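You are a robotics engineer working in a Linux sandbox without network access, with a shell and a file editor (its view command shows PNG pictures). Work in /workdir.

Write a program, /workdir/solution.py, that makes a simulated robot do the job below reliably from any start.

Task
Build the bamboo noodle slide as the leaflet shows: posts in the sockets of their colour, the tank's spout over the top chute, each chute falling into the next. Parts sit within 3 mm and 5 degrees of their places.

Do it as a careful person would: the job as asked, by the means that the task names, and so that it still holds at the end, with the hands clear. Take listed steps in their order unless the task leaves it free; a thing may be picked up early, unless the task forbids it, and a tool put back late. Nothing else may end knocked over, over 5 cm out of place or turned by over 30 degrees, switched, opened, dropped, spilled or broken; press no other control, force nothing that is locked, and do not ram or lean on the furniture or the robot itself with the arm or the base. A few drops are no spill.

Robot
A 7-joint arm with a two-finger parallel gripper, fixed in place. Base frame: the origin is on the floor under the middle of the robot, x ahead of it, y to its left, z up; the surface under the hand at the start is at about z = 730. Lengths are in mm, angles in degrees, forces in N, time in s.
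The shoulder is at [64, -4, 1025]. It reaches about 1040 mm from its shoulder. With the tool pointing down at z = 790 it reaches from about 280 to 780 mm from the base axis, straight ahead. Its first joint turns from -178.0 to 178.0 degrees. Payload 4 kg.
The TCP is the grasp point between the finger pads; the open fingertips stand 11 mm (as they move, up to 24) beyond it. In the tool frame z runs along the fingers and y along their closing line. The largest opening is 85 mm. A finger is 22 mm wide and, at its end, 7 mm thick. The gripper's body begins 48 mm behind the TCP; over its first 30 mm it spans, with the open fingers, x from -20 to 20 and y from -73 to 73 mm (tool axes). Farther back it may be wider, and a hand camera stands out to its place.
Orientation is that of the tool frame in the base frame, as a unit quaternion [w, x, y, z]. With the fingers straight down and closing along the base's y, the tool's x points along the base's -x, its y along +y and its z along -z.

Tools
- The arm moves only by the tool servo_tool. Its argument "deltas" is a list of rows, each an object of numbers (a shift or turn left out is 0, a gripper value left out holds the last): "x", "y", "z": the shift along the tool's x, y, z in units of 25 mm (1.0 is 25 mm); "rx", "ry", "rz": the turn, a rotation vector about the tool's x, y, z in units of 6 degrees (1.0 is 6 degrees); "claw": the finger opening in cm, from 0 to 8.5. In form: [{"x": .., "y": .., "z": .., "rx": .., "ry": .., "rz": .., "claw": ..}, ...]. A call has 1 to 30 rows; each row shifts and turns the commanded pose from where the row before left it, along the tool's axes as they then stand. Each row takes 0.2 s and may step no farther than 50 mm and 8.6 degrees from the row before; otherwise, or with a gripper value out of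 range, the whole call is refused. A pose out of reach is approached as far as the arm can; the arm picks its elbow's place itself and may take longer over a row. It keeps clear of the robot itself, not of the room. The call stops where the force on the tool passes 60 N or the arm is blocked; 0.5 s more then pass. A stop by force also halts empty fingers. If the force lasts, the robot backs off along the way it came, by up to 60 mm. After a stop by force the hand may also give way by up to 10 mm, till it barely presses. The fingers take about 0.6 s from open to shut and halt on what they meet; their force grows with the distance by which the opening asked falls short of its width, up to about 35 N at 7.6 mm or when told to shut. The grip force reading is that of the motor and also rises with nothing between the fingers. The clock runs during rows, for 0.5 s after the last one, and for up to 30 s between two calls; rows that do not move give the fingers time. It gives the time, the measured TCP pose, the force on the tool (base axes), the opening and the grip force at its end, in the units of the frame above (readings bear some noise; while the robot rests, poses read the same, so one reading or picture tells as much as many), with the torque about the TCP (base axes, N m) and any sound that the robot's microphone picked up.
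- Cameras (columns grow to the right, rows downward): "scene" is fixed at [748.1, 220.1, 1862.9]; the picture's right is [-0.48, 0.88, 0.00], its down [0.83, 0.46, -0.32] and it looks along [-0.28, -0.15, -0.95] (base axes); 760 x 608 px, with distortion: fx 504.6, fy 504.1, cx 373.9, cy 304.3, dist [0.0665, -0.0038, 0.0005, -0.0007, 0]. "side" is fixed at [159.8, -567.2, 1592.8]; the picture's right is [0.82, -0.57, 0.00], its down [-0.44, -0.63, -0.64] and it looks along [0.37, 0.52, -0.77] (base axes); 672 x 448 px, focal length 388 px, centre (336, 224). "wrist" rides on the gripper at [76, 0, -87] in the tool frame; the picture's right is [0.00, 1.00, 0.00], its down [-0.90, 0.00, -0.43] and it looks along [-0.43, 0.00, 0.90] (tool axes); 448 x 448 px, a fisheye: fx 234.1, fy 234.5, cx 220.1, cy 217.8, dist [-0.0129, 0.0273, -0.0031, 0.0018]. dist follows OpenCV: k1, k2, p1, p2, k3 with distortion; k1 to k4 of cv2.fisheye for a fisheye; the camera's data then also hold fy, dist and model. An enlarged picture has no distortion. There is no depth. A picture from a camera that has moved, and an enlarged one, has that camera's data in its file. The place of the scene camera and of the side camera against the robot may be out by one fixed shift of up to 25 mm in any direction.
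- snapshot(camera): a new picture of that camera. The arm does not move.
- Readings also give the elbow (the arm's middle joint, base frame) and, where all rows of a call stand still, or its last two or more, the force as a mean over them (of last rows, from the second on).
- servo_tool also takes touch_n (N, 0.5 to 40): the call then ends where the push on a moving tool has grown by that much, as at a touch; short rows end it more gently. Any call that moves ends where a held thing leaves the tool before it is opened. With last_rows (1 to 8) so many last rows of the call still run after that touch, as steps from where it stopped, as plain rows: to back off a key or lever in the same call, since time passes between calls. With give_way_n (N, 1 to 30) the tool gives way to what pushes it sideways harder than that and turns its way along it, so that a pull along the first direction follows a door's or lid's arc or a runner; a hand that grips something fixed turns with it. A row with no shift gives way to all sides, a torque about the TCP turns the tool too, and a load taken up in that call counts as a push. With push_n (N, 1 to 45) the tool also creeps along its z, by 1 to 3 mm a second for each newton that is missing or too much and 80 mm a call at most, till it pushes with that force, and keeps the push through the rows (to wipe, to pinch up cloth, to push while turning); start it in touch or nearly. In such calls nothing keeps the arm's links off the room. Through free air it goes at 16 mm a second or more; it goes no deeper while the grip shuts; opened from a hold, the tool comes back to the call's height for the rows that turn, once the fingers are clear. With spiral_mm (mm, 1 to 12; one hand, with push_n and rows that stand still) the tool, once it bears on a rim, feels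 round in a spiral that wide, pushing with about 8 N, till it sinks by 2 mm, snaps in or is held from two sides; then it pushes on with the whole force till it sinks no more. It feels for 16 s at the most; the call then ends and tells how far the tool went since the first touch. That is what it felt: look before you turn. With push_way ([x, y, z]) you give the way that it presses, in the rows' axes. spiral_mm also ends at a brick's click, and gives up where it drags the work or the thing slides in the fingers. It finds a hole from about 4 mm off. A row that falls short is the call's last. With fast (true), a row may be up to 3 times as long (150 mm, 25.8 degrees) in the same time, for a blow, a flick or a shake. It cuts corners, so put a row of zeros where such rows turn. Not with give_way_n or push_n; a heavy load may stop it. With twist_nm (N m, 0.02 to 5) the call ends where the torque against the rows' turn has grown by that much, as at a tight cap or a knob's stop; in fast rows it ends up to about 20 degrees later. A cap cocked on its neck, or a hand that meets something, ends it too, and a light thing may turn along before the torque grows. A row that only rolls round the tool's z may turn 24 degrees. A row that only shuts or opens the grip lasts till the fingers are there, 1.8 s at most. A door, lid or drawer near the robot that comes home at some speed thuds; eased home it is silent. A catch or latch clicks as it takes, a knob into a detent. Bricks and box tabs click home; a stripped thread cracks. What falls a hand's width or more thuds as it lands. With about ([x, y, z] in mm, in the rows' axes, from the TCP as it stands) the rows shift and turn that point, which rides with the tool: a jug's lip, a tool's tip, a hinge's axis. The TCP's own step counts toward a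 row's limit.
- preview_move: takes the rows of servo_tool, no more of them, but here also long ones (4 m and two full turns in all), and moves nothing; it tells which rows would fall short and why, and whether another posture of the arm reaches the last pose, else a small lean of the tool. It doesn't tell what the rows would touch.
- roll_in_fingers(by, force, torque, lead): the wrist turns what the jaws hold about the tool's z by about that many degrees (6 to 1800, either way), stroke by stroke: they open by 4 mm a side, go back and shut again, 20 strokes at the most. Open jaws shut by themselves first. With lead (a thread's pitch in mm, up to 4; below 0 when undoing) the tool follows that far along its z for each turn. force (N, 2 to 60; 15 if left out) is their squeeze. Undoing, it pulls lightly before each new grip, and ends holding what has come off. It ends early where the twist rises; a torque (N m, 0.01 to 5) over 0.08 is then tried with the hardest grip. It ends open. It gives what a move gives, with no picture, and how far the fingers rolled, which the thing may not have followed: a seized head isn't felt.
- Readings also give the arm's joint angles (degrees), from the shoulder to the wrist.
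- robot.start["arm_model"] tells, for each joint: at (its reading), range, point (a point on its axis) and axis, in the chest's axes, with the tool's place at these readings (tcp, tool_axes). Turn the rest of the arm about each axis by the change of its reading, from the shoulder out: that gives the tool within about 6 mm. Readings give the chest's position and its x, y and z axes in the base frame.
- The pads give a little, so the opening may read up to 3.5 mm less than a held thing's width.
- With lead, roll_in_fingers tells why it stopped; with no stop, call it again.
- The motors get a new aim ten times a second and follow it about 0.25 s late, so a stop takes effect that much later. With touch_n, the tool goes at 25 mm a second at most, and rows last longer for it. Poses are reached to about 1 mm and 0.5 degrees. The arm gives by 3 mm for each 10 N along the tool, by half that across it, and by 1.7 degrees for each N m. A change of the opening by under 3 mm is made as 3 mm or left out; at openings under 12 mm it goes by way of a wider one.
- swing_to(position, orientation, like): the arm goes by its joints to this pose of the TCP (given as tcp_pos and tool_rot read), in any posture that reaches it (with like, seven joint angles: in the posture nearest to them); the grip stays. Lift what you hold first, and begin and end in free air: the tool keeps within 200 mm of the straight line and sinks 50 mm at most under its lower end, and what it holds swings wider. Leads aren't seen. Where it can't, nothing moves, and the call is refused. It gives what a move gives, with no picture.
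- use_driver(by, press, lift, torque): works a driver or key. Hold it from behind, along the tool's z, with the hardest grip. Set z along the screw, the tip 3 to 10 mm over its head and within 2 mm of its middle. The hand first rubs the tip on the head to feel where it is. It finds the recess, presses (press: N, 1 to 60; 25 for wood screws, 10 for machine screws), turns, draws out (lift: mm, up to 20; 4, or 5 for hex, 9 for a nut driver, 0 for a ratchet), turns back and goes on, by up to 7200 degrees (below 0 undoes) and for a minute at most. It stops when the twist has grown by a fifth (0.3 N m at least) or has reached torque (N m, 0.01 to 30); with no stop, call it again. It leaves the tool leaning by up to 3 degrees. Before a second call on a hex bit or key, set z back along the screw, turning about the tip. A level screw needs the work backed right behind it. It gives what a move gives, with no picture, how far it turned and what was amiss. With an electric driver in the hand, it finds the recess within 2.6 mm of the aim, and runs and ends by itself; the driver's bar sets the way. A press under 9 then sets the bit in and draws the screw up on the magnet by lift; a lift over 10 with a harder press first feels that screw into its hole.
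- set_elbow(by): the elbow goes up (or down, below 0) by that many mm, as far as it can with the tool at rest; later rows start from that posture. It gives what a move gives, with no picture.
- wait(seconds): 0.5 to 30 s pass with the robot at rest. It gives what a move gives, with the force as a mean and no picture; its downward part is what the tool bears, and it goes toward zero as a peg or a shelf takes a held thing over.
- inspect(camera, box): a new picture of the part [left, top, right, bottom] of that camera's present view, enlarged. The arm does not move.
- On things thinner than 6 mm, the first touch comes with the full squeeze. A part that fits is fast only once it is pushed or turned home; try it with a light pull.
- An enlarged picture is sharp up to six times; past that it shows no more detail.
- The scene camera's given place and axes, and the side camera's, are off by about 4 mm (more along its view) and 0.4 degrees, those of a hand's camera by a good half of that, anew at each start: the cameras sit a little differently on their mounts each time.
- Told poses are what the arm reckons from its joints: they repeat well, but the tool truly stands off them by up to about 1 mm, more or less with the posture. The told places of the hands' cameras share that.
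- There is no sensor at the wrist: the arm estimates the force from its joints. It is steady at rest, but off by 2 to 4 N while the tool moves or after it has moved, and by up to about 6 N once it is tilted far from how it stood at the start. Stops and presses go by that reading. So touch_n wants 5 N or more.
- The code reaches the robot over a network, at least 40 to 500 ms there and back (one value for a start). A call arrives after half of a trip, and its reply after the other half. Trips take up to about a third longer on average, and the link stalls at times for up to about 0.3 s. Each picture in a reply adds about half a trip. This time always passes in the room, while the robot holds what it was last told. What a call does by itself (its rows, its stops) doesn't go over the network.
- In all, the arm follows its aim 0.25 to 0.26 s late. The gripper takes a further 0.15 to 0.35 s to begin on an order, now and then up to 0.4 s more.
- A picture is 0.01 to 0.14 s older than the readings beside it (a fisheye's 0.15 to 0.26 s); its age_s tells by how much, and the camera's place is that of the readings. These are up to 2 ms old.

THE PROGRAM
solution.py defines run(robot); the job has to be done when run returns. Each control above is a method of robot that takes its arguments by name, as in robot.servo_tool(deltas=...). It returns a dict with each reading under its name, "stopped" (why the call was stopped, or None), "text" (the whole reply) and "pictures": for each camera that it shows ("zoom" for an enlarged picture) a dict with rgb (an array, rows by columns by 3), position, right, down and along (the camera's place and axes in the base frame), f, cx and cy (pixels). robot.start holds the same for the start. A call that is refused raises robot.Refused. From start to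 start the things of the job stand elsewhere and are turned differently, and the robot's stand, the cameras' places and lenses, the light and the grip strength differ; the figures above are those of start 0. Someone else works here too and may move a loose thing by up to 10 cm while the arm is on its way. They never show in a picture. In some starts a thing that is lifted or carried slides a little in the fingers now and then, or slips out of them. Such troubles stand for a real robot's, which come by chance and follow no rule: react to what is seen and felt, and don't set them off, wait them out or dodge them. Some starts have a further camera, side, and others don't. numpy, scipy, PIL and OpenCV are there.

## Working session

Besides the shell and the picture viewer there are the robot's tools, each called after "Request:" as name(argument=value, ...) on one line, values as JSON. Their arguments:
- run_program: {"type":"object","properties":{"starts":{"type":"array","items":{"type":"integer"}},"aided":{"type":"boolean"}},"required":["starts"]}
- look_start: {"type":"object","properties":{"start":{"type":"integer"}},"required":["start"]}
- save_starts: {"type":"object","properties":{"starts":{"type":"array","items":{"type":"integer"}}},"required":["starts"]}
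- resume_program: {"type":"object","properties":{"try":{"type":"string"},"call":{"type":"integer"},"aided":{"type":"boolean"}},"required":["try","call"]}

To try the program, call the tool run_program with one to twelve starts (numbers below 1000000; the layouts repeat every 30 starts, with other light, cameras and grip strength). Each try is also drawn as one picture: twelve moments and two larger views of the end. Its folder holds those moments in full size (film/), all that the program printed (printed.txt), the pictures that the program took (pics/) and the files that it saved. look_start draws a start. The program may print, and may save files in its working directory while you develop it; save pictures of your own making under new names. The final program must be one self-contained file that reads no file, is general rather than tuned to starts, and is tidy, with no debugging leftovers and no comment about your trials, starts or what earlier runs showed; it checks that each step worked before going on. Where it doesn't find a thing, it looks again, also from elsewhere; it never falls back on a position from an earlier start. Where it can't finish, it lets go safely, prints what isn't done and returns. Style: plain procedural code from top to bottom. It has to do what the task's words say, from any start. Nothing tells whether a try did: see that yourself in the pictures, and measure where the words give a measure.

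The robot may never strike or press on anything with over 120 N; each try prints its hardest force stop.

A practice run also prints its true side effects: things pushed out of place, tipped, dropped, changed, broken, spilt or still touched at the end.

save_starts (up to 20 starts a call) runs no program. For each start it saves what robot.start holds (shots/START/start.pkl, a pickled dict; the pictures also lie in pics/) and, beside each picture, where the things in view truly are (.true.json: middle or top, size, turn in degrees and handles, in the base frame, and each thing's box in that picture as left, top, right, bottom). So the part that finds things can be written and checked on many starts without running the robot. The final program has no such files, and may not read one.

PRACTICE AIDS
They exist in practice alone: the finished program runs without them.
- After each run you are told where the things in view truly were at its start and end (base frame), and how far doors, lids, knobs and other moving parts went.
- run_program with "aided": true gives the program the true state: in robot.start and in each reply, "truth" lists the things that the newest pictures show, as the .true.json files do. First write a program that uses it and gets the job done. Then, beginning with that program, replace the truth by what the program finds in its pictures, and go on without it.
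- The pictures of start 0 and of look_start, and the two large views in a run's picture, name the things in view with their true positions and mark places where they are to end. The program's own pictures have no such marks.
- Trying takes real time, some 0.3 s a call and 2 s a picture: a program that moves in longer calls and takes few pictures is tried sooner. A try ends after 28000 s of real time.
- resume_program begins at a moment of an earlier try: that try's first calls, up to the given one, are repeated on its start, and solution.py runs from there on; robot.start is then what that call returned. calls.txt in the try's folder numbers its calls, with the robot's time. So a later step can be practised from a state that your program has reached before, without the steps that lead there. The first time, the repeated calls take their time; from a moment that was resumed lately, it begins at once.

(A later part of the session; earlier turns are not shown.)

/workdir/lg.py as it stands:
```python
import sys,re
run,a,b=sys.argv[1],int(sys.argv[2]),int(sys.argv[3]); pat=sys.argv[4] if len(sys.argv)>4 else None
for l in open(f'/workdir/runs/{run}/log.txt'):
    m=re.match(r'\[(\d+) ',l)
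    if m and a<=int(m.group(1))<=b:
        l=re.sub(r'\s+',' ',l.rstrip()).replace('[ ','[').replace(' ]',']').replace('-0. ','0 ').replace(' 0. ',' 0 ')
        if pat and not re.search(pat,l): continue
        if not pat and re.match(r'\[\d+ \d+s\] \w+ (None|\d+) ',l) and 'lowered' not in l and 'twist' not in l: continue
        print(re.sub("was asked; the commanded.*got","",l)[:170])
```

```bash
cd /workdir && python lg.py 022_start42 120 420 | cut -c1-210 | head -150
```

```text
[121 223s] lowered 0.13 off [0.6 0.52 -0.26 -0.35 0.06 -0.13] force [-2.2 0.3 7.2] j3 -1.7
[125 228s] fits cup 0.53 n122 d [-0.48 -0.2 -0.15 -0.08 0.33 -0.] at [524.59 48.49 749.85]
[125 228s] misfit 0.14 [-0.09 0.44 -0.02 0.14 -0.23 0.2]
[125 228s] ==== STEP 2 tub real 357
[125 228s] planned in 0.2
[125 228s] take tub [428.59 -189.02 730.] cost 0.7 tilt 0 joints [-21. 38. 114. 0 29. 4.] goal [435.72 166.84 750.] w 5
[130 236s] fit lid 0.84 n130 d [-0.55 0.14 0 0 0 -0.] at [442.91 -322.64 730.]
[130 236s] fit sieve 0.93 n144 d [-0.25 -0.6 0 0 0 0.] at [554.27 -167.13 730.]
[130 236s] fit tub 0.81 n227 d [-0.21 -0.01 0 0 0 -0.] at [428.38 -189.03 730.]
[133 239s] fit tub 0.04 n193 d [1.15 -2.58 0 0 0. -0.] at [429.74 -191.6 730.]
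[133 239s] PRINT Looking again, since the tub isn't where it was.
[165 278s] fit board 0.70 n5658 d [-0.54 0.53 0 0 0 0.04] at [511.02 89.17 730.]
[165 278s] fit lid 0.86 n548 d [-0.09 -0.13 0 0 0 -0.] at [443.37 -322.91 730.]
[165 278s] fit chute 0.86 n931 d [0.01 -0.01 0 0 0 0.09] at [598.52 394.95 730.]
[165 278s] fit sieve 0.84 n715 d [-0.03 -0.11 0 0 0 0.] at [554.49 -166.64 730.]
[165 278s] fit flag 0.90 n481 d [-0.05 0 0 0 0 0.02] at [737.35 -176.16 736.6]
[165 278s] fit chute 0.87 n998 d [0.01 -0.03 0 0 0 0.] at [521.58 384.05 730.]
[165 278s] fit red 0.79 n468 d [0.09 0.02 0 0 0 -0.] at [702.6 272.29 730.]
[165 278s] fit chute 0.88 n494 d [0.06 0.09 0 0 0. -0.01] at [858.78 305.15 730.]
[165 278s] fit tub 0.04 n794 d [-1.03 -2.05 0 0 0. -0.] at [428.71 -193.64 730.]
[165 278s] fits tank 0.70 n554 d [-0.11 -0.13 0 0 0 0.] at [350.08 -394.1 730.]
[165 278s] fit yellow 0.68 n607 d [-0.02 -0.03 0 0 0. -0.] at [399.66 364.81 730.]
[165 278s] fit yellow 0.66 n669 d [0.04 -0.05 0 0 0 0.] at [448.8 308.14 730.]
[165 278s] fit blue 0.72 n470 d [-0.05 0.16 0 0 0. -0.] at [692.56 63.76 730.]
[165 278s] fit white 0.69 n591 d [-0.04 0.01 0 0 0 0.] at [455.11 442.58 730.]
[165 278s] fit blue 0.71 n262 d [-0.07 -0.03 0 0 0 -0.] at [581.14 545.53 730.]
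[165 278s] fit leaflet 0.88 n339 d [0.03 0.03 0 0 0 -0.] at [803.02 -121.57 730.]
[165 278s] fit red 0.58 n281 d [0.05 0.01 0 0 0 0.] at [337.28 175.83 730.]
[165 278s] fits cup 0.60 n496 d [0.42 -1.05 0.47 -0.96 -2.32 0.] at [536.9 133. 750.49]
[165 278s] misfit 0.56 [1.47 1.38 0.49 2.31 -0.99 0.]
[165 278s] fits cup 0.59 n502 d [0.36 -1.06 -0.42 -0.38 -1.07 -0.] at [524.28 48.09 749.58]
[165 278s] misfit 0.39 [1.23 0.79 -0.42 1.07 -0.39 -0.]
[165 278s] search missing []
[165 278s] search missing []
[165 278s] search missing []
[165 278s] search missing []
[165 278s] search missing []
[165 278s] mount [-1.01 -1.49 -3.69 -0.07 -0.06 0.12]
[165 278s] ==== STEP 2 tub real 410
[165 278s] planned in 0.1
[165 278s] take tub [382.17 -143.77 730.] cost 0.9 tilt 0 joints [-18. 36. 119. 0 25. -40.] goal [435.13 167.31 750.] w 5
[169 288s] fit lid 0.76 n82 d [-0.57 -0.52 0 0 0 -0.] at [442.8 -323.44 730.]
[169 288s] fit sieve 0.92 n168 d [-0.45 -0.64 0 0. 0 -0.] at [554.04 -167.28 730.]
[169 288s] fit tub 0.79 n227 d [0 -0.54 0 0. 0 0.] at [382.17 -144.3 730.]
[172 292s] fit tub 0.70 n195 d [0.78 -0.44 0 0 0. 0.] at [382.96 -144.2 730.]
[176 298s] gripped 4.3 off [-0.24 -0.41 0.9 -0.1 0.06 0.01] j3 0.8
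[179 300s] fits tub 0.63 n143 d [-0.05 0.17 -0.39 -0.16 0.48 -0.] at [383.47 -144.07 764.81]
[179 300s] slip 0.8 0.63 [-0.12 -0.22 0.1 0.39 -0.17] 4.3
[183 308s] fits tub 0.63 n142 d [-1.16 0.63 -0.28 0.07 0.16 -0.01] at [425.18 92.8 853.84]
[183 308s] slip 1.3 0.63 [0.51 -1.08 -0.07 0.25 -0.27] 4.3
[185 309s] fit yellow 0.66 n111 d [1.18 -1.14 0 0 0. -0.] at [449.98 307. 730.]
[185 309s] fit red 0.77 n140 d [1.36 -0.37 0 0 0. -0.] at [338.65 175.46 730.]
[188 312s] fits tub 0.57 n121 d [-0.37 0.58 -1.09 -0.14 -0.42 -0.01] at [427.25 93.32 788.74]
[188 312s] slip 1.6 0.57 [0.64 -0.8 -1.45 0.59 0.01] 4.3
[190 313s] fit board 0.53 n428 d [0.85 -0.41 -0.11 0.01 0 -0.15] at [511.87 88.76 729.89]
[196 323s] stop servo_tool stopped in row 4: the force on the tool changed [-0.8, -0.8, 0.4] [413.5, 207.6, 790.9]
[197 324s] lowered -2.07 off [0.77 0.41 2.06 0.04 -0.17 0.13] force [-0.4 -0.6 0.8] j3 -1.3
[201 329s] fits tub 0.62 n152 d [-0.74 -0.22 1.35 -0.25 -0.29 0.] at [436.19 166.76 749.17]
[201 329s] misfit 0.2 [-0.17 -0.3 -0.75 -0.33 0.05 -0.12]
[201 329s] ==== STEP 3 sieve real 479
[201 329s] planned in 0.3
[201 329s] take sieve [554.49 -166.64 730.] cost 2.0 tilt 0 joints [-14. 46. 90. 0 44. -2.] goal [435.13 167.31 764.] w 10
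[206 336s] fit sieve 0.91 n168 d [0.09 -0.44 0 0 0 0.] at [554.57 -167.08 730.]
[206 336s] fit flag 0.90 n132 d [0.32 -0.97 0 0 0. -0.14] at [737.5 -177.21 736.6]
[209 339s] fit sieve 0.87 n152 d [0.71 -0.2 0 0 0 0.] at [555.2 -166.84 730.]
[214 347s] gripped 8.4 off [0.38 -0.01 -0.6 -0.11 0.02 -0.01] j3 0.6
[217 350s] fits sieve 0.81 n129 d [-0.91 -0.88 -0.11 -0.65 0.39 -0.01] at [553.88 -168.03 763.71]
[217 350s] slip 1.3 0.81 [0.97 0.95 -1.3 0.62 -0.22] 8.4
[221 357s] fits sieve 0.73 n117 d [-0.39 -0.2 -0.39 -0.06 0.14 -0.01] at [426.17 93.53 852.99]
[221 357s] slip 0.5 0.73 [1.37 -0.01 -1.67 0.6 -0.37] 8.0
[223 358s] fit yellow 0.65 n136 d [1. -1.13 0 0 0 -0.] at [449.8 307.01 730.]
[223 358s] fit red 0.74 n140 d [1.06 -0.59 0 0 0 -0.] at [338.34 175.24 730.]
[226 361s] fits sieve 0.73 n117 d [0.56 -0.06 0.41 -0.06 -0.1 0.01] at [426.83 93.1 826.82]
[226 361s] slip 0.6 0.73 [0.93 0.31 -1.33 0.7 -0.32] 8.0
[228 362s] fit board 0.61 n240 d [0.58 -0.86 -0.23 0 0. -0.1] at [511.6 88.31 729.77]
[228 362s] fit tub 0.53 n213 d [0.38 0.17 -0.22 -0.05 0.03 0.] at [436.22 166.75 749.56]
[233 373s] lowered 0.7 off [0.54 0.26 -0.7 0.07 -0.1 -0.07] force [-1.8 -1.3 9.7] j3 -1.6
[237 378s] fits sieve 0.80 n151 d [1.53 -2.21 0.37 0.17 -0.2 0.] at [438.36 164.69 764.58]
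[237 378s] misfit 1.03 [0.76 -2.87 1.02 0.11 -0.15 0.07]
[237 378s] PRINT Looking again, since the sieve doesn't sit right.
[270 421s] fit board 0.68 n5232 d [-0.04 -0.15 0 0 0 0.04] at [510.98 89.02 730.]
[270 421s] fit lid 0.86 n549 d [0.05 0.25 0 0 0 -0.] at [443.42 -322.66 730.]
[270 421s] fit chute 0.87 n946 d [0.14 -0.01 0 0 0 -0.07] at [598.66 394.93 730.]
[270 421s] fits sieve 0.58 n468 d [-0.45 0.08 -0.51 0.12 -0.13 -0.] at [437.94 164.8 764.06]
[270 421s] fit flag 0.91 n477 d [0 0.02 0 0 0 -0.] at [737.35 -176.14 736.6]
[270 421s] fit chute 0.88 n1008 d [0.14 -0.02 0 0 0. 0.01] at [521.72 384.03 730.]
[270 421s] fit red 0.81 n457 d [0.1 -0.03 0 0 0 -0.] at [702.7 272.26 730.]
[270 421s] fit chute 0.88 n497 d [0.14 -0.19 0 0 0. -0.03] at [858.92 304.96 730.]
[270 421s] fits tank 0.71 n554 d [0.03 0.31 0 0 0 -0.05] at [350.1 -393.79 730.]
[270 421s] fit yellow 0.68 n602 d [0.14 0.01 0 0. 0 -0.] at [399.8 364.82 730.]
[270 421s] fit yellow 0.67 n670 d [0.13 0.01 0 0 0 -0.] at [448.93 308.15 730.]
[270 421s] fit blue 0.73 n467 d [-0.1 -0.12 0 0 0. -0.] at [692.46 63.65 730.]
[270 421s] fit white 0.70 n592 d [0.16 0.01 0 0 0. 0.] at [455.27 442.59 730.]
[270 421s] fit blue 0.72 n266 d [0.17 -0.08 0 0 0 -0.] at [581.31 545.46 730.]
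[270 421s] fit leaflet 0.90 n332 d [0.04 -0.13 0 0 0 -0.03] at [803.06 -121.66 730.]
[270 421s] fit red 0.58 n271 d [0 -0.02 0 0. 0 0.] at [337.28 175.81 730.]
[270 421s] fits cup 0.60 n499 d [0.47 -0.87 0.44 -0.36 -2.37 -0.] at [536.9 133.31 750.46]
[270 421s] misfit 0.53 [1.03 1.45 0.47 2.37 -0.38 -0.]
[270 421s] fits cup 0.61 n491 d [0.57 -1.12 -0.36 -0.7 -1.66 -0.01] at [524.72 47.76 749.65]
[270 421s] misfit 0.43 [1.43 1.25 -0.35 1.65 -0.72 -0.01]
[270 421s] fits tub 0.61 n36 d [0.3 0.19 0.1 0.61 0.39 0.] at [435.2 167.53 750.1]
[270 421s] search missing []
[270 421s] search missing []
[270 421s] search missing []
[270 421s] search missing []
[270 421s] search missing []
[270 421s] mount [-1.01 -1.49 -3.69 -0.07 -0.06 0.12]
[270 421s] ==== STEP 3 sieve real 599
[270 421s] misfit 1.24 [2.35 2.88 0.07 0.43 -0.03 119.93]
[270 421s] planned in 0.5
[270 421s] take sieve [437.94 164.8 764.06] cost 4.5 tilt 0 joints [19. 30. 118. 0 32. -48.] goal [435.04 167.12 764.] w 10
[275 433s] fits sieve 0.69 n176 d [0.14 -0.79 0.55 0.14 0.4 0.] at [437.98 164.06 764.61]
[275 433s] fit yellow 0.63 n172 d [0.63 -0.79 0 0 0 -0.] at [449.56 307.36 730.]
[275 433s] fit red 0.69 n153 d [0.92 -0.67 0 0. 0 0.] at [338.2 175.14 730.]
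[278 436s] fits sieve 0.80 n151 d [0.72 -0.66 0.34 -0.59 0.14 -0.] at [438.62 163.98 764.41]
[283 443s] gripped 9.9 off [0.05 -0.03 -0.72 0.3 -0.33 -0.2] j3 -0.1
[284 444s] stop servo_tool stopped in row 6: the held thing left the tool; [0.2, -0.8, -1.7] [416.0, 124.2, 863.9]
[285 446s] PRINT Looking again, since the sieve has slipped out.
[318 488s] fit board 0.67 n5297 d [-0.08 0.04 0 0. 0 0.03] at [510.89 89.07 730.]
[318 488s] fit lid 0.86 n540 d [0 -0.07 0 0 0 -0.] at [443.42 -322.73 730.]
[318 488s] fit chute 0.89 n937 d [-0.19 0 0 0 0 0.01] at [598.47 394.93 730.]
[318 488s] fit flag 0.91 n482 d [0.03 -0.04 0 0 0 0.01] at [737.39 -176.17 736.6]
[318 488s] fit chute 0.89 n1001 d [-0.14 0 0 0 0 -0.] at [521.58 384.03 730.]
[318 488s] fit red 0.81 n460 d [-0.27 0.05 0 0 0 -0.] at [702.43 272.32 730.]
[318 488s] fit chute 0.88 n497 d [-0.39 0.19 0 0 0. 0.03] at [858.53 305.15 730.]
[318 488s] fits tank 0.70 n554 d [0.12 -0.11 0 0 0 0.13] at [350.25 -393.89 730.]
[318 488s] fit yellow 0.68 n603 d [-0.15 0.01 0 0. 0 -0.] at [399.65 364.83 730.]
[318 488s] fit yellow 0.67 n670 d [-0.11 0.03 0 0 0 -0.] at [448.82 308.18 730.]
[318 488s] fit blue 0.72 n478 d [0.09 -0.02 0 0 0. 0.] at [692.55 63.63 730.]
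[318 488s] fit white 0.69 n598 d [-0.07 0.08 0 0 0. 0.] at [455.2 442.67 730.]
[318 488s] fit blue 0.71 n264 d [-0.18 0.1 0 0 0 -0.] at [581.14 545.56 730.]
[318 488s] fit leaflet 0.88 n339 d [-0.16 0.12 0 0 0 0.05] at [802.9 -121.63 730.]
[318 488s] fit red 0.59 n273 d [0.06 0 0 0 0. 0.] at [337.34 175.81 730.]
[318 488s] fits cup 0.61 n496 d [0.4 -1.07 0.62 -0.98 -1.92 0.] at [536.53 132.89 750.63]
[318 488s] misfit 0.48 [1.5 1.18 0.63 1.9 -1.01 0.]
[318 488s] fits cup 0.60 n505 d [0.73 -0.93 -0.47 -0.2 -1.85 -0.01] at [524.9 48.2 749.54]
[318 488s] misfit 0.41 [1.03 1.49 -0.46 1.84 -0.23 -0.01]
[318 488s] fits tub 0.42 n443 d [-1.03 0.11 -1.84 2.1 0.08 -0.01] at [433.85 167.99 748.18]
[318 488s] misfit 1.17 [-0.88 -1.05 -1.82 -0.05 2.1 -0.01]
[318 488s] search missing ['sieve']
[318 488s] search missing ['sieve']
[318 488s] search missing ['sieve']
[318 488s] search missing ['sieve']
[318 488s] search missing ['sieve']
[351 537s] fit board 0.68 n9968 d [0.08 -0.01 0 0 0 0.01] at [510.97 89.06 730.]
[351 537s] fit lid 0.88 n933 d [0.05 0.04 0 0 0 -0.] at [443.47 -322.69 730.]
[351 537s] fit chute 0.91 n1772 d [-0.01 0.06 0 0 0 0.02] at [598.47 394.99 730.]
[351 537s] fit flag 0.90 n931 d [0.02 0.11 0 0 0 -0.04] at [737.36 -176.09 736.6]
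[351 537s] fit chute 0.90 n1848 d [0.03 0 0 0 0. 0.05] at [521.61 384.03 730.]
[351 537s] fit red 0.77 n1054 d [0.01 -0.04 0 0 0 -0.] at [702.45 272.28 730.]
```

```bash
cd /workdir && python lg.py 022_start67 640 930 | cut -c1-210 | head -170
```

```text
[640 1056s] fits lid 0.64 n98 d [-0.47 -0.62 -0.14 -0.01 -0.06 -0.22] at [633.07 -155.69 1044.68]
[640 1056s] slip 0.8 0.64 [-0.83 -0.77 -1.06 -0.67 0.34] 17.6
[642 1057s] fit board 0.49 n155 d [-2.08 -1.96 0.17 0 0 -0.13] at [524.16 22.27 730.18]
[642 1057s] fit tank 0.52 n196 d [-0.64 0.66 -0.39 0.02 -0.07 -0.69] at [644.95 -82.11 949.8]
[647 1067s] lowered -0.24 off [-0.38 0.41 0.24 0.14 -0.12 0.31] force [0.6 -0.2 3.7] j3 -2.0
[651 1072s] fits lid 0.71 n126 d [0. 0.02 0.24 0.27 0.18 -0.] at [645.38 -82.17 1002.81]
[651 1072s] misfit 0.18 [0.36 0.34 0 -0.09 0.2 -0.31]
[651 1072s] ==== STEP 16 flag real 1633
[651 1072s] planned in 23.3
[651 1072s] take flag [673.92 -313.43 736.6] cost 14.1 tilt 0 joints [-24. 67. 45. 0 67. -72.] goal [505.29 -222.23 736.6] w 12
[655 1104s] fit flag 0.89 n122 d [-0.79 0.47 0 0 0. 0.51] at [673.85 -312.89 736.6]
[658 1108s] fit flag 0.81 n101 d [-0.41 0.35 0 0 0 0.44] at [674.12 -313.02 736.6]
[662 1114s] gripped 12.0 off [0.14 -0.32 -0.4 -0.16 0.01 -0.04] j3 1.0
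[665 1117s] fits flag 0.71 n61 d [-0.13 -0.09 -0.2 -0.14 -0.06 0.35] at [674.78 -313.08 771.2]
[665 1117s] slip 0.4 0.71 [0.16 -0.1 -0.5 -0.24 0.12] 11.6
[668 1128s] fits flag 0.69 n61 d [-0.53 -0.97 -0.22 0.47 -0.01 0.41] at [504.84 -222.91 796.98]
[668 1128s] slip 1.3 0.69 [1.41 -0.21 -0.4 -0.47 0.53] 11.6
[673 1132s] fits flag 0.70 n61 d [0.2 -0.07 -0.27 0 0.08 0.42] at [504.82 -224.06 796.67]
[673 1132s] slip 0.4 0.7 [1.49 -0.05 -0.68 -0.54 0.49] 11.6
[678 1141s] lowered -0.77 off [-0.59 0.37 0.77 -0.11 0.25 0.09] force [-0.5 -0.5 5.6] j3 -0.2
[682 1146s] fit flag 0.79 n100 d [0.12 -0.83 0 0 0 0.13] at [505.23 -222.99 736.6]
[682 1146s] ==== STEP 16 flag real 1858
[682 1146s] planned in 1.5
[682 1146s] take flag [505.23 -222.99 736.6] cost 5.2 tilt 55 joints [-60. 67. 77. -47. 77. 148.] goal [655.26 2.38 750.01] w 12
[687 1154s] fit flag 0.86 n83 d [-0.52 -0.22 0 0 0 -0.24] at [505.04 -223.32 736.6]
[690 1157s] fit flag 0.86 n69 d [-1.07 -0.23 0 0. 0 -0.27] at [504.53 -223.35 736.6]
[694 1164s] gripped 12.0 off [-0.47 0.11 -0.21 0.17 -0.02 0.17] j3 -1.6
[697 1167s] fits flag 0.65 n45 d [-0.24 0.2 -0.23 0.38 0.34 -0.04] at [504.65 -223.28 772.24]
[697 1167s] slip 0.5 0.65 [-0.51 -0.27 0.27 -0.25 0.18] 12.0
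[702 1181s] fits flag 0.56 n44 d [-0.54 -0.22 -0.32 0.08 0.14 -0.32] at [707.33 -24.29 1120.99]
[702 1181s] slip 0.7 0.56 [-0.8 -0.64 0.42 -0.56 0.3] 12.0
[707 1186s] fits flag 0.56 n45 d [-0.32 -0.53 0.08 0.01 0.13 -0.52] at [728.03 -19.25 808.53]
[707 1186s] slip 0.6 0.56 [-0.68 -0.53 0.22 -1.09 0.36] 12.0
[709 1188s] fit board 0.59 n68 d [-1.19 -2.68 0 0 0 -0.07] at [525.05 21.55 730.01]
[714 1199s] lowered 0.97 off [-0.3 0.76 -0.98 -0.37 -0.08 0.01] force [-1. -0.1 6.6] j3 3.3
[718 1204s] fits flag 0.63 n48 d [3.47 -0.63 -0.91 -0.24 2.47 -0.97] at [655. -0.48 750.89]
[718 1204s] ==== STEP 16 flag real 1962
[718 1204s] twist 75.8 75.84597553131472 tilt 6
[723 1211s] fits flag 0.53 n92 d [-1.25 0.42 -0.05 0.56 0.13 0.08] at [653.58 0.7 750.85]
[726 1214s] fits flag 0.61 n96 d [-1.19 0.57 -0.42 0.81 0.47 0.66] at [653.2 0.98 750.59]
[730 1221s] gripped 11.6 off [-0.47 0 -0.07 0.08 -0.11 -0.48] j3 -0.8
[736 1229s] fits flag 0.56 n85 d [-0.7 -0.61 -1.03 -1.33 -0.03 0.67] at [654.82 -0.09 749.39]
[736 1229s] misfit 0.33 [-2.5 0.31 -0.61 -0.1 1.33 0.67]
[769 1275s] fit board 0.46 n2844 d [0.47 -2.55 0 0 0 -0.74] at [526.71 21.69 730.01]
[769 1275s] fit leaflet 0.66 n538 d [0.06 -0.05 0 0 0 -0.02] at [735.09 -243.68 730.]
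[769 1275s] fits cup 0.45 n342 d [-0.5 -0.46 -0.49 -1.85 -1.96 -0.01] at [570.29 -7.45 749.55]
[769 1275s] misfit 0.6 [-0.4 1.21 -0.46 1.72 2.07 -0.01]
[769 1275s] fits cup 0.46 n286 d [-0.47 1.22 0.63 0.21 -0.17 0.] at [485.61 13.64 750.64]
[769 1275s] misfit 0.46 [0.49 -1.27 0.63 -0.22 0.16 0.]
[769 1275s] fits sieve 0.47 n571 d [0.47 1.92 -1.01 0.38 -0.17 -0.] at [610.98 93.36 763.]
[769 1275s] misfit 0.71 [-0.38 -2.06 -1.01 -0.39 0.14 -0.]
[769 1275s] fits chute 0.65 n723 d [0.72 1.75 -2.81 -0.47 -0.59 0.67] at [481.09 106.46 792.22]
[769 1275s] misfit 0.94 [0.91 1.6 -2.79 -0.43 -0.62 0.67]
[769 1275s] fits chute 0.69 n373 d [0.09 1.24 1.03 1.33 -0.37 0.21] at [400.61 6.85 846.07]
[769 1275s] misfit 0.49 [1.91 -0.14 1.06 -0.28 -1.36 0.21]
[769 1275s] fits chute 0.73 n413 d [-0.42 1.82 -0.87 -1.02 -0.1 0.76] at [504.94 -73.81 894.13]
[769 1275s] misfit 0.66 [0.45 -1.28 -0.87 1.01 0.17 0.76]
[769 1275s] fits tank 0.47 n184 d [-0.56 2.4 -0.63 0.62 0.74 -4.06] at [645.95 -82.89 949.14]
[769 1275s] misfit 0.93 [1.15 -1.48 -0.86 -0.57 -0.77 -4.06]
[769 1275s] fits lid 0.51 n75 d [-0.16 1.25 -0.67 -1.25 -0.39 -0.] at [646.94 -83.5 1002.34]
[769 1275s] fits flag 0.54 n185 d [-0.3 4.76 -0.97 -1.49 0.01 -0.09] at [655.1 0.86 749.51]
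[769 1275s] misfit 1.6 [2.65 0.52 -0.5 -0.09 1.49 -0.09]
[769 1275s] search missing []
[769 1275s] search missing []
[769 1275s] search missing []
[769 1275s] search missing []
[769 1275s] search missing []
[769 1275s] mount [1.48 -4.06 2.75 0.18 -0.01 -0.32]
[769 1275s] ==== STEP 16 flag real 2052
[769 1275s] misfit 1.6 [2.65 0.52 -0.5 -0.09 1.49 -0.09]
[769 1275s] twist 0.1 0.08553279559995684 tilt 0
[773 1301s] fits flag 0.61 n101 d [-0.74 -0.89 0.09 0.32 0.06 1.79] at [654.88 0.39 749.5]
[776 1304s] fits flag 0.60 n88 d [-1.04 -1.06 -0.55 0.17 -0.04 1.43] at [654.6 0.01 748.9]
[780 1311s] gripped 11.6 off [0.17 0.58 0.36 0.38 0.19 0.07] j3 -2.0
[786 1318s] fits flag 0.60 n90 d [-1.63 5.29 -1.49 -2.64 -0.46 1.13] at [654.83 -0.2 749.38]
[786 1318s] misfit 1.82 [1.57 0.72 -0.62 -0.63 2.6 1.13]
[786 1318s] twist -1.1 -1.1498988031469661 tilt 0
[790 1322s] fits flag 0.63 n87 d [0.09 -0.32 -0.66 -0.1 0 -0.14] at [654.88 -0.67 748.76]
[794 1329s] gripped 11.6 off [-0.16 -0.49 0.55 0.14 -0.23 0.04] j3 -2.1
[800 1336s] fits flag 0.58 n86 d [-1.38 5.55 -1.57 -2.78 -0.22 1.66] at [654.93 -0.14 749.36]
[800 1336s] misfit 1.88 [1.64 0.63 -0.64 -0.4 2.76 1.66]
[800 1336s] twist -1.7 -1.6680841884756632 tilt 0
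[804 1340s] fits flag 0.63 n88 d [-0.09 -0.42 -0.67 -0.06 0.02 -0.07] at [654.79 -0.65 748.71]
[808 1347s] gripped 11.6 off [0.13 -0.21 0.58 0.05 0.17 0.39] j3 -1.3
[814 1353s] fits flag 0.59 n86 d [-1.09 5.3 -1.53 -2.76 -0.15 1.19] at [654.97 -0.37 749.4]
[814 1353s] misfit 1.79 [1.41 0.57 -0.61 -0.34 2.75 1.19]
[847 1398s] fit board 0.47 n3053 d [0.27 0.42 0 0 0 -0.04] at [526.98 22.1 730.01]
[847 1398s] fit leaflet 0.67 n532 d [0.06 0.06 0 0 0 -0.02] at [735.15 -243.58 730.]
[847 1398s] fits cup 0.43 n360 d [-0.7 -0.26 -0.51 -0.17 -2.25 -0.01] at [570.47 -6.16 749.51]
[847 1398s] misfit 0.5 [-0.27 0.31 -0.49 0.02 2.26 -0.01]
[847 1398s] fits cup 0.46 n280 d [-0.84 0.86 0.37 0.48 -0.28 0.] at [485.55 13.84 750.38]
[847 1398s] misfit 0.41 [0.79 -1.01 0.37 -0.5 0.25 0.]
[847 1398s] fits sieve 0.49 n528 d [0.16 1.19 -0.74 0.29 0.1 -0.] at [610.91 92.97 763.27]
[847 1398s] misfit 0.44 [-0.04 -1.28 -0.74 -0.28 -0.12 -0.]
[847 1398s] fits chute 0.68 n723 d [0.61 1.2 -2.76 -0.15 -1.19 0.43] at [481.59 106.51 792.27]
[847 1398s] misfit 0.82 [1.12 1.21 -2.73 -0.07 -1.19 0.43]
[847 1398s] fits chute 0.70 n374 d [-0.06 0.86 1.58 1.67 -0.57 0.13] at [400.82 7.12 846.64]
[847 1398s] misfit 0.5 [1.69 -0.11 1.63 -0.45 -1.7 0.13]
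[847 1398s] fits chute 0.73 n415 d [-0.71 1.24 -0.78 -1.19 0.08 0.76] at [504.78 -74.04 894.23]
[847 1398s] misfit 0.51 [0.78 -0.59 -0.78 1.19 0 0.76]
[847 1398s] fits tank 0.48 n198 d [-0.65 2.91 -1.02 -1.44 -0.45 -5.95] at [646.55 -83.68 949.17]
[847 1398s] misfit 1.37 [0.68 -0.38 -0.83 1.41 0.55 -5.95]
[847 1398s] fits lid 0.56 n76 d [-0.69 0.58 -0.98 -1.02 -0.55 -0.] at [646.65 -83.77 1002.03]
[847 1398s] fits flag 0.57 n187 d [-1.18 5.46 -1.43 -3.45 0.2 -0.43] at [654.09 -0.8 749.75]
[847 1398s] misfit 1.89 [0.58 1.65 -0.25 -0.02 3.46 -0.43]
[847 1398s] search missing []
[847 1398s] search missing []
[847 1398s] search missing []
[847 1398s] search missing []
[847 1398s] search missing []
[847 1398s] mount [1.48 -4.06 2.75 0.18 -0.01 -0.32]
[847 1398s] ==== STEP 16 flag real 2253
[847 1398s] misfit 1.89 [0.58 1.65 -0.25 -0.02 3.46 -0.43]
[847 1398s] twist 0.4 0.4299378447119135 tilt 0
[851 1427s] fits flag 0.63 n102 d [-0.22 -0.73 0.09 0.23 0.01 1.82] at [654.55 -1.25 749.75]
[854 1430s] fits flag 0.62 n88 d [-0.41 -0.47 -0.48 0.54 -0.24 1.51] at [654.58 -0.56 749.06]
[858 1436s] gripped 11.6 off [-0.45 -0.12 -0.55 -0.01 0.03 0.09] j3 -1.5
[864 1443s] fits flag 0.57 n87 d [-1.72 4.96 -1.53 -2.59 -0.49 0.54] at [654.84 -0.13 749.33]
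[864 1443s] misfit 1.75 [1.29 0.95 -0.68 -0.66 2.56 0.54]
[864 1443s] twist -0.6 -0.5584190069481032 tilt 0
[868 1447s] fits flag 0.62 n87 d [0.18 -0.51 -0.67 -0.07 -0.01 -0.11] at [655. -0.74 748.69]
[872 1454s] gripped 11.6 off [-0.11 0.07 -0.2 0.14 -0.32 -0.14] j3 -2.3
[878 1460s] fits flag 0.60 n86 d [-1.62 4.96 -1.54 -2.73 -0.35 1.32] at [655. -0.34 749.37]
[878 1460s] misfit 1.71 [1.09 0.77 -0.64 -0.53 2.71 1.32]
[878 1460s] twist -1.3 -1.33084873772525 tilt 0
[882 1465s] fits flag 0.61 n87 d [0.02 -0.15 -0.68 -0.06 0.03 -0.07] at [654.95 -0.57 748.71]
[886 1472s] gripped 11.6 off [0.64 -0.31 -0.24 -0.3 -0.08 0.27] j3 -3.3
[892 1478s] fits flag 0.60 n86 d [-1.55 4.94 -1.55 -2.56 -0.49 0.45] at [654.98 -0.11 749.29]
[892 1478s] misfit 1.73 [1.32 0.81 -0.71 -0.66 2.52 0.45]
[925 1523s] fit board 0.47 n3051 d [-0.11 -0.02 0 0 0 0.04] at [526.87 22.08 730.01]
[925 1523s] fit leaflet 0.67 n534 d [-0.1 -0.21 0 0 0 0.02] at [735.05 -243.83 730.]
[925 1523s] fits cup 0.43 n352 d [-0.86 -0.13 -0.44 0.7 -1.2 -0.] at [569.78 -5.65 749.57]
[925 1523s] misfit 0.31 [0.36 -0.14 -0.43 -0.77 1.15 -0.]
[925 1523s] fits cup 0.45 n287 d [-0.57 0.62 0.08 0.08 -0.45 0.] at [485.79 13.38 750.09]
[925 1523s] misfit 0.28 [0.42 -0.63 0.09 -0.11 0.45 0.]
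[925 1523s] fits sieve 0.48 n548 d [0.03 1.56 -0.97 0.59 -0.05 -0.] at [610.67 93.47 763.04]
[925 1523s] misfit 0.57 [0.07 -1.72 -0.97 -0.6 0.01 -0.]
[925 1523s] fits chute 0.70 n718 d [0.79 1.14 -3.08 -0.09 -1.78 0.16] at [481.89 106.42 791.97]
[925 1523s] misfit 0.89 [1.59 1.21 -3.03 0.02 -1.79 0.16]
[925 1523s] fits chute 0.67 n378 d [-0.15 0.48 0.96 1.05 -0.63 0.32] at [400.65 6.33 845.99]
[925 1523s] misfit 0.3 [1. -0.08 0.99 -0.55 -1.09 0.32]
[925 1523s] fits chute 0.73 n424 d [-0.75 1.12 -0.57 -0.99 0.03 0.74] at [504.72 -74.1 894.44]
[925 1523s] misfit 0.47 [0.8 -0.57 -0.57 0.99 0.04 0.74]
[925 1523s] fits tank 0.47 n198 d [0.06 3.3 -1.09 -1.45 -1.5 -7.04] at [647.7 -83.58 949.42]
[925 1523s] misfit 1.63 [-0.5 -0.49 -0.58 1.35 1.59 -7.04]
[925 1523s] fits lid 0.51 n76 d [-0.93 0.54 -0.94 -1.15 -0.45 -0.] at [646.35 -83.77 1002.07]
[925 1523s] fits flag 0.61 n185 d [-1.3 4.82 -1.38 -3.35 0.08 -1.72] at [653.62 -1.19 749.77]
[925 1523s] misfit 1.74 [0.09 2. -0.24 -0.14 3.35 -1.72]
[925 1523s] search missing []
[925 1523s] search missing []
[925 1523s] search missing []
[925 1523s] search missing []
[925 1523s] search missing []
[925 1523s] mount [1.48 -4.06 2.75 0.18 -0.01 -0.32]
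[925 1523s] ==== STEP 14 tank real 2455
[925 1523s] misfit 1.63 [-0.5 -0.49 -0.58 1.35 1.59 -7.04]
[925 1523s] planned in 0.3
[925 1523s] take lid [647.17 -84.03 1003.01] cost 6.7 tilt 12 joints [-2. 35. 59. 11. 80. 117.] goal [480. -300. 730.] w 17.5
[929 1557s] fits tank 0.57 n70 d [-0.9 -0.36 0.15 1.12 0.95 2.28] at [646.44 -82.68 949.22]
[929 1557s] fits flag 0.74 n103 d [-0.69 -0.07 0.19 0.67 -0.48 0.23] at [653.69 -0.34 749.7]
[929 1557s] fits lid 0.70 n130 d [-1.74 1.57 -0.45 -0.75 0.01 0.] at [645.44 -82.65 1002.56]
```

```bash
cd /workdir && grep -n "fit board\|mount\|   board" runs/022_start67/log.txt | cut -c1-150 | head -40; cat off.py | head -60
```

```text
2:[50 100s]    fit board 0.77 n9069 d [ 5.14  0.75  0.    0.   -0.    0.44] at [526.24  24.22 730.01]
3:[50 100s]    fit board 0.77 n9070 d [-0.    0.01  0.    0.   -0.    0.12] at [526.24  24.23 730.01]
9:[50 100s] mount [ 1.48 -4.06  2.75  0.18 -0.01 -0.32]
10:[50 100s]    board None 0.77 [526.24  24.23 730.01] 177 1.0
47:[76 168s]    fit board 0.49 n240 d [-1.44 -0.22 -0.15  0.01 -0.01 -0.03] at [524.79  24.02 729.86]
66:[113 225s]    fit board 0.52 n207 d [-1.09  1.35 -0.19  0.01 -0.    0.03] at [525.15  25.58 729.81]
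90:[148 273s]    fit board 0.51 n422 d [ 1.74  0.3  -0.1   0.   -0.01 -0.15] at [527.99  24.54 729.91]
107:[184 320s]    fit board 0.63 n335 d [ 0.11 -0.19  0.17 -0.   -0.02  0.03] at [526.36  24.04 730.18]
126:[213 367s]    fit board 0.69 n176 d [-0.37  2.05 -0.13  0.01 -0.    0.08] at [525.87  26.29 729.88]
171:[283 474s]    fit board 0.54 n146 d [ 0.67  1.34  0.17  0.   -0.01 -0.25] at [526.91  25.57 730.18]
192:[320 535s]    fit board 0.75 n739 d [ 0.28  1.22 -0.45 -0.   -0.02  0.05] at [526.52  25.45 729.56]
214:[356 595s]    fit board 0.65 n168 d [-1.63  1.7  -0.13 -0.   -0.01  0.06] at [524.61  25.93 729.88]
232:[392 654s]    fit board 0.72 n283 d [ 0.22  2.1   0.36  0.    0.   -0.04] at [526.45  26.33 730.37]
250:[429 716s]    fit board 0.69 n878 d [-0.03  2.26  0.28  0.01 -0.01  0.01] at [526.21  26.49 730.29]
272:[463 768s]    fit board 0.53 n543 d [-2.13 -1.47 -0.1  -0.01 -0.01 -0.03] at [524.11  22.76 729.91]
290:[500 826s]    fit board 0.55 n399 d [-1.38  0.19  0.17 -0.01 -0.    0.02] at [524.86  24.42 730.18]
306:[538 881s]    fit board 0.60 n361 d [-1.84  0.67  0.13 -0.01 -0.01 -0.1 ] at [524.4   24.9  730.13]
323:[574 932s]    fit board 0.65 n1217 d [-2.04  0.18 -0.5  -0.01  0.   -0.  ] at [524.2   24.41 729.51]
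343:[607 1005s]    fit board 0.63 n667 d [-1.51 -1.45  0.42  0.    0.   -0.02] at [524.72  22.78 730.43]
361:[642 1057s]    fit board 0.49 n155 d [-2.08 -1.96  0.17 -0.    0.   -0.13] at [524.16  22.27 730.18]
392:[709 1188s]    fit board 0.59 n68 d [-1.19 -2.68 -0.   -0.   -0.   -0.07] at [525.05  21.55 730.01]
402:[769 1275s]    fit board 0.46 n2844 d [ 0.47 -2.55 -0.    0.   -0.   -0.74] at [526.71  21.69 730.01]
426:[769 1275s] mount [ 1.48 -4.06  2.75  0.18 -0.01 -0.32]
427:[769 1275s]    board None 0.46 [526.71  21.69 730.01] 176 1.0
464:[847 1398s]    fit board 0.47 n3053 d [ 0.27  0.42 -0.    0.   -0.   -0.04] at [526.98  22.1  730.01]
488:[847 1398s] mount [ 1.48 -4.06  2.75  0.18 -0.01 -0.32]
489:[847 1398s]    board None 0.47 [526.98  22.1  730.01] 176 1.0
526:[925 1523s]    fit board 0.47 n3051 d [-0.11 -0.02 -0.    0.   -0.    0.04] at [526.87  22.08 730.01]
550:[925 1523s] mount [ 1.48 -4.06  2.75  0.18 -0.01 -0.32]
551:[925 1523s]    board None 0.47 [526.87  22.08 730.01] 176 1.0
599:[977 1651s]    fit board 0.57 n631 d [-1.97  0.9   0.31  0.   -0.    0.6 ] at [524.9   22.98 730.32]
617:[1011 1703s]    fit board 0.53 n284 d [-1.53  0.45  0.25  0.01  0.    0.49] at [525.34  22.54 730.25]
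640:[1098 1824s]    fit board 0.47 n2982 d [ 0.02  0.09 -0.    0.   -0.   -0.12] at [526.89  22.17 730.01]
664:[1098 1824s] mount [ 1.48 -4.06  2.75  0.18 -0.01 -0.32]
665:[1098 1824s]    board None 0.47 [526.89  22.17 730.01] 176 1.0
702:[1176 1945s]    fit board 0.47 n3024 d [ 0.12  0.02 -0.    0.   -0.    0.06] at [527.01  22.2  730.  ]
726:[1176 1945s] mount [ 1.48 -4.06  2.75  0.18 -0.01 -0.32]
727:[1176 1945s]    board None 0.47 [527.01  22.2  730.  ] 176 1.0
764:[1254 2079s]    fit board 0.47 n3034 d [-0.15 -0.06 -0.    0.   -0.    0.01] at [526.86  22.14 730.  ]
788:[1254 2079s] mount [ 1.48 -4.06  2.75  0.18 -0.01 -0.32]
import glob,json,sys,time,pickle,os
exec(''.join(open(f).read() for f in sorted(glob.glob('/workdir/src/[a-z]_*.py'))))
np.set_printoptions(precision=2,suppress=True,linewidth=200)
def loadv(f,gap=85):
    c=json.load(open(f[:-4]+'.json')); c['rgb']=cv2.imread(f)[:,:,::-1].copy()
    v=as_view(c,np.eye(4),gap); v=as_view(c,v.told@inv(CAMERA),gap); v.rgb=c['rgb']; v.file=f; return v
KIND={'noodle slide board':'board','short bamboo post':'red','medium bamboo post':'yellow','long bamboo post':'blue','tank bamboo post':'white','bamboo chute':'chute','bamboo water tank':'tank','tank lid':'lid','catch tub':'tub','bamboo sieve':'sieve','dipping cup':'cup'}
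def truth(s):
    out=[]
    for f in sorted(glob.glob(f'/workdir/shots/{s%30}/pics/*.true.json')):
        for t in json.load(open(f))['things']:
            if t['name'] not in KIND: continue
            k=KIND[t['name']]; P=shift(*t['centre'][:2],TABLE)@turn('z',t['yaw'])
            if k=='tank': P=P@shift(-17)
            if not any(o.kind==k and norm(o.pose[:3,3]-P[:3,3])<5 for o in out): out.append(thing(k,P))
    return out
def draw(cell,v,parts,s=2):
    im=cv2.resize(v.rgb[:,:,::-1],None,fx=s,fy=s,interpolation=cv2.INTER_CUBIC)
    for p in parts:
        e=outline(cell,p,v)
        if not e: continue
        o,l=match(v,e,1.5); g=l*np.exp(-0.5*(o/1.3)**2)
        for u,q in zip(e.pixels,g): cv2.circle(im,tuple(np.round((u+0.5)*s-0.5).astype(int).tolist()),1,(255,255,0) if q>0.5 else (255,0,255),-1)
    return im
def sheet(ims,cols,f='pics/m1.png'):
    ims=list(ims); ims+= [0*ims[0]]*(-len(ims)%cols)
    cv2.imwrite('/workdir/'+f,np.vstack([np.hstack(ims[i:i+cols]) for i in range(0,len(ims),cols)]))
def yaw(P): return angle(P[1,0],P[0,0])
def looks(run):
    L=pickle.load(open(f'/workdir/runs/{run}/looks.pkl','rb')); F=sorted(glob.glob(f'/workdir/runs/{run}/pics/*zoom.png'),key=lambda f:int(os.path.basename(f).split('_')[0]))
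    assert len(L)==len(F),(len(L),len(F))
    return list(zip(L,F))
def restore(st,f=None):
    cell=SimpleNamespace(mount=st['mount'],things=[],tried=[],tool=st['tool'],aim=st['tool'],gap=st['gap'],grip=st['grip'],**st['extra'])
    for k,P,n in st['things']:
        cell.things.append(thing(k,P)); cell.things[-1].step=n
    cell.board=next((p for p in cell.things if p.kind=='board'),None); cell.held=None if st['held'] is None else cell.things[st['held']]
    if cell.held: cell.held.pose=cell.tool@cell.grip
    if f is None: return cell
    c=json.load(open(f[:-4]+'.json')); c['rgb']=cv2.imread(f)[:,:,::-1].copy()
    v=as_view(c,st['tool'],st['gap']); v.rgb=c['rgb']; v.file=f; v.calls=st['calls']
    return cell,v
def show(run,calls,cols=3,s=1.5,overlay=True):
    ims=[]
    for st,f in looks(run):
        if st['calls'] in calls:
            cell,v=restore(st,f); im=draw(cell,v,cell.things if overlay else [],s); cv2.putText(im,f"{run} {st['calls']}",(5,20),0,0.6,(255,255,255),2); ims.append(im)
    return ims
```

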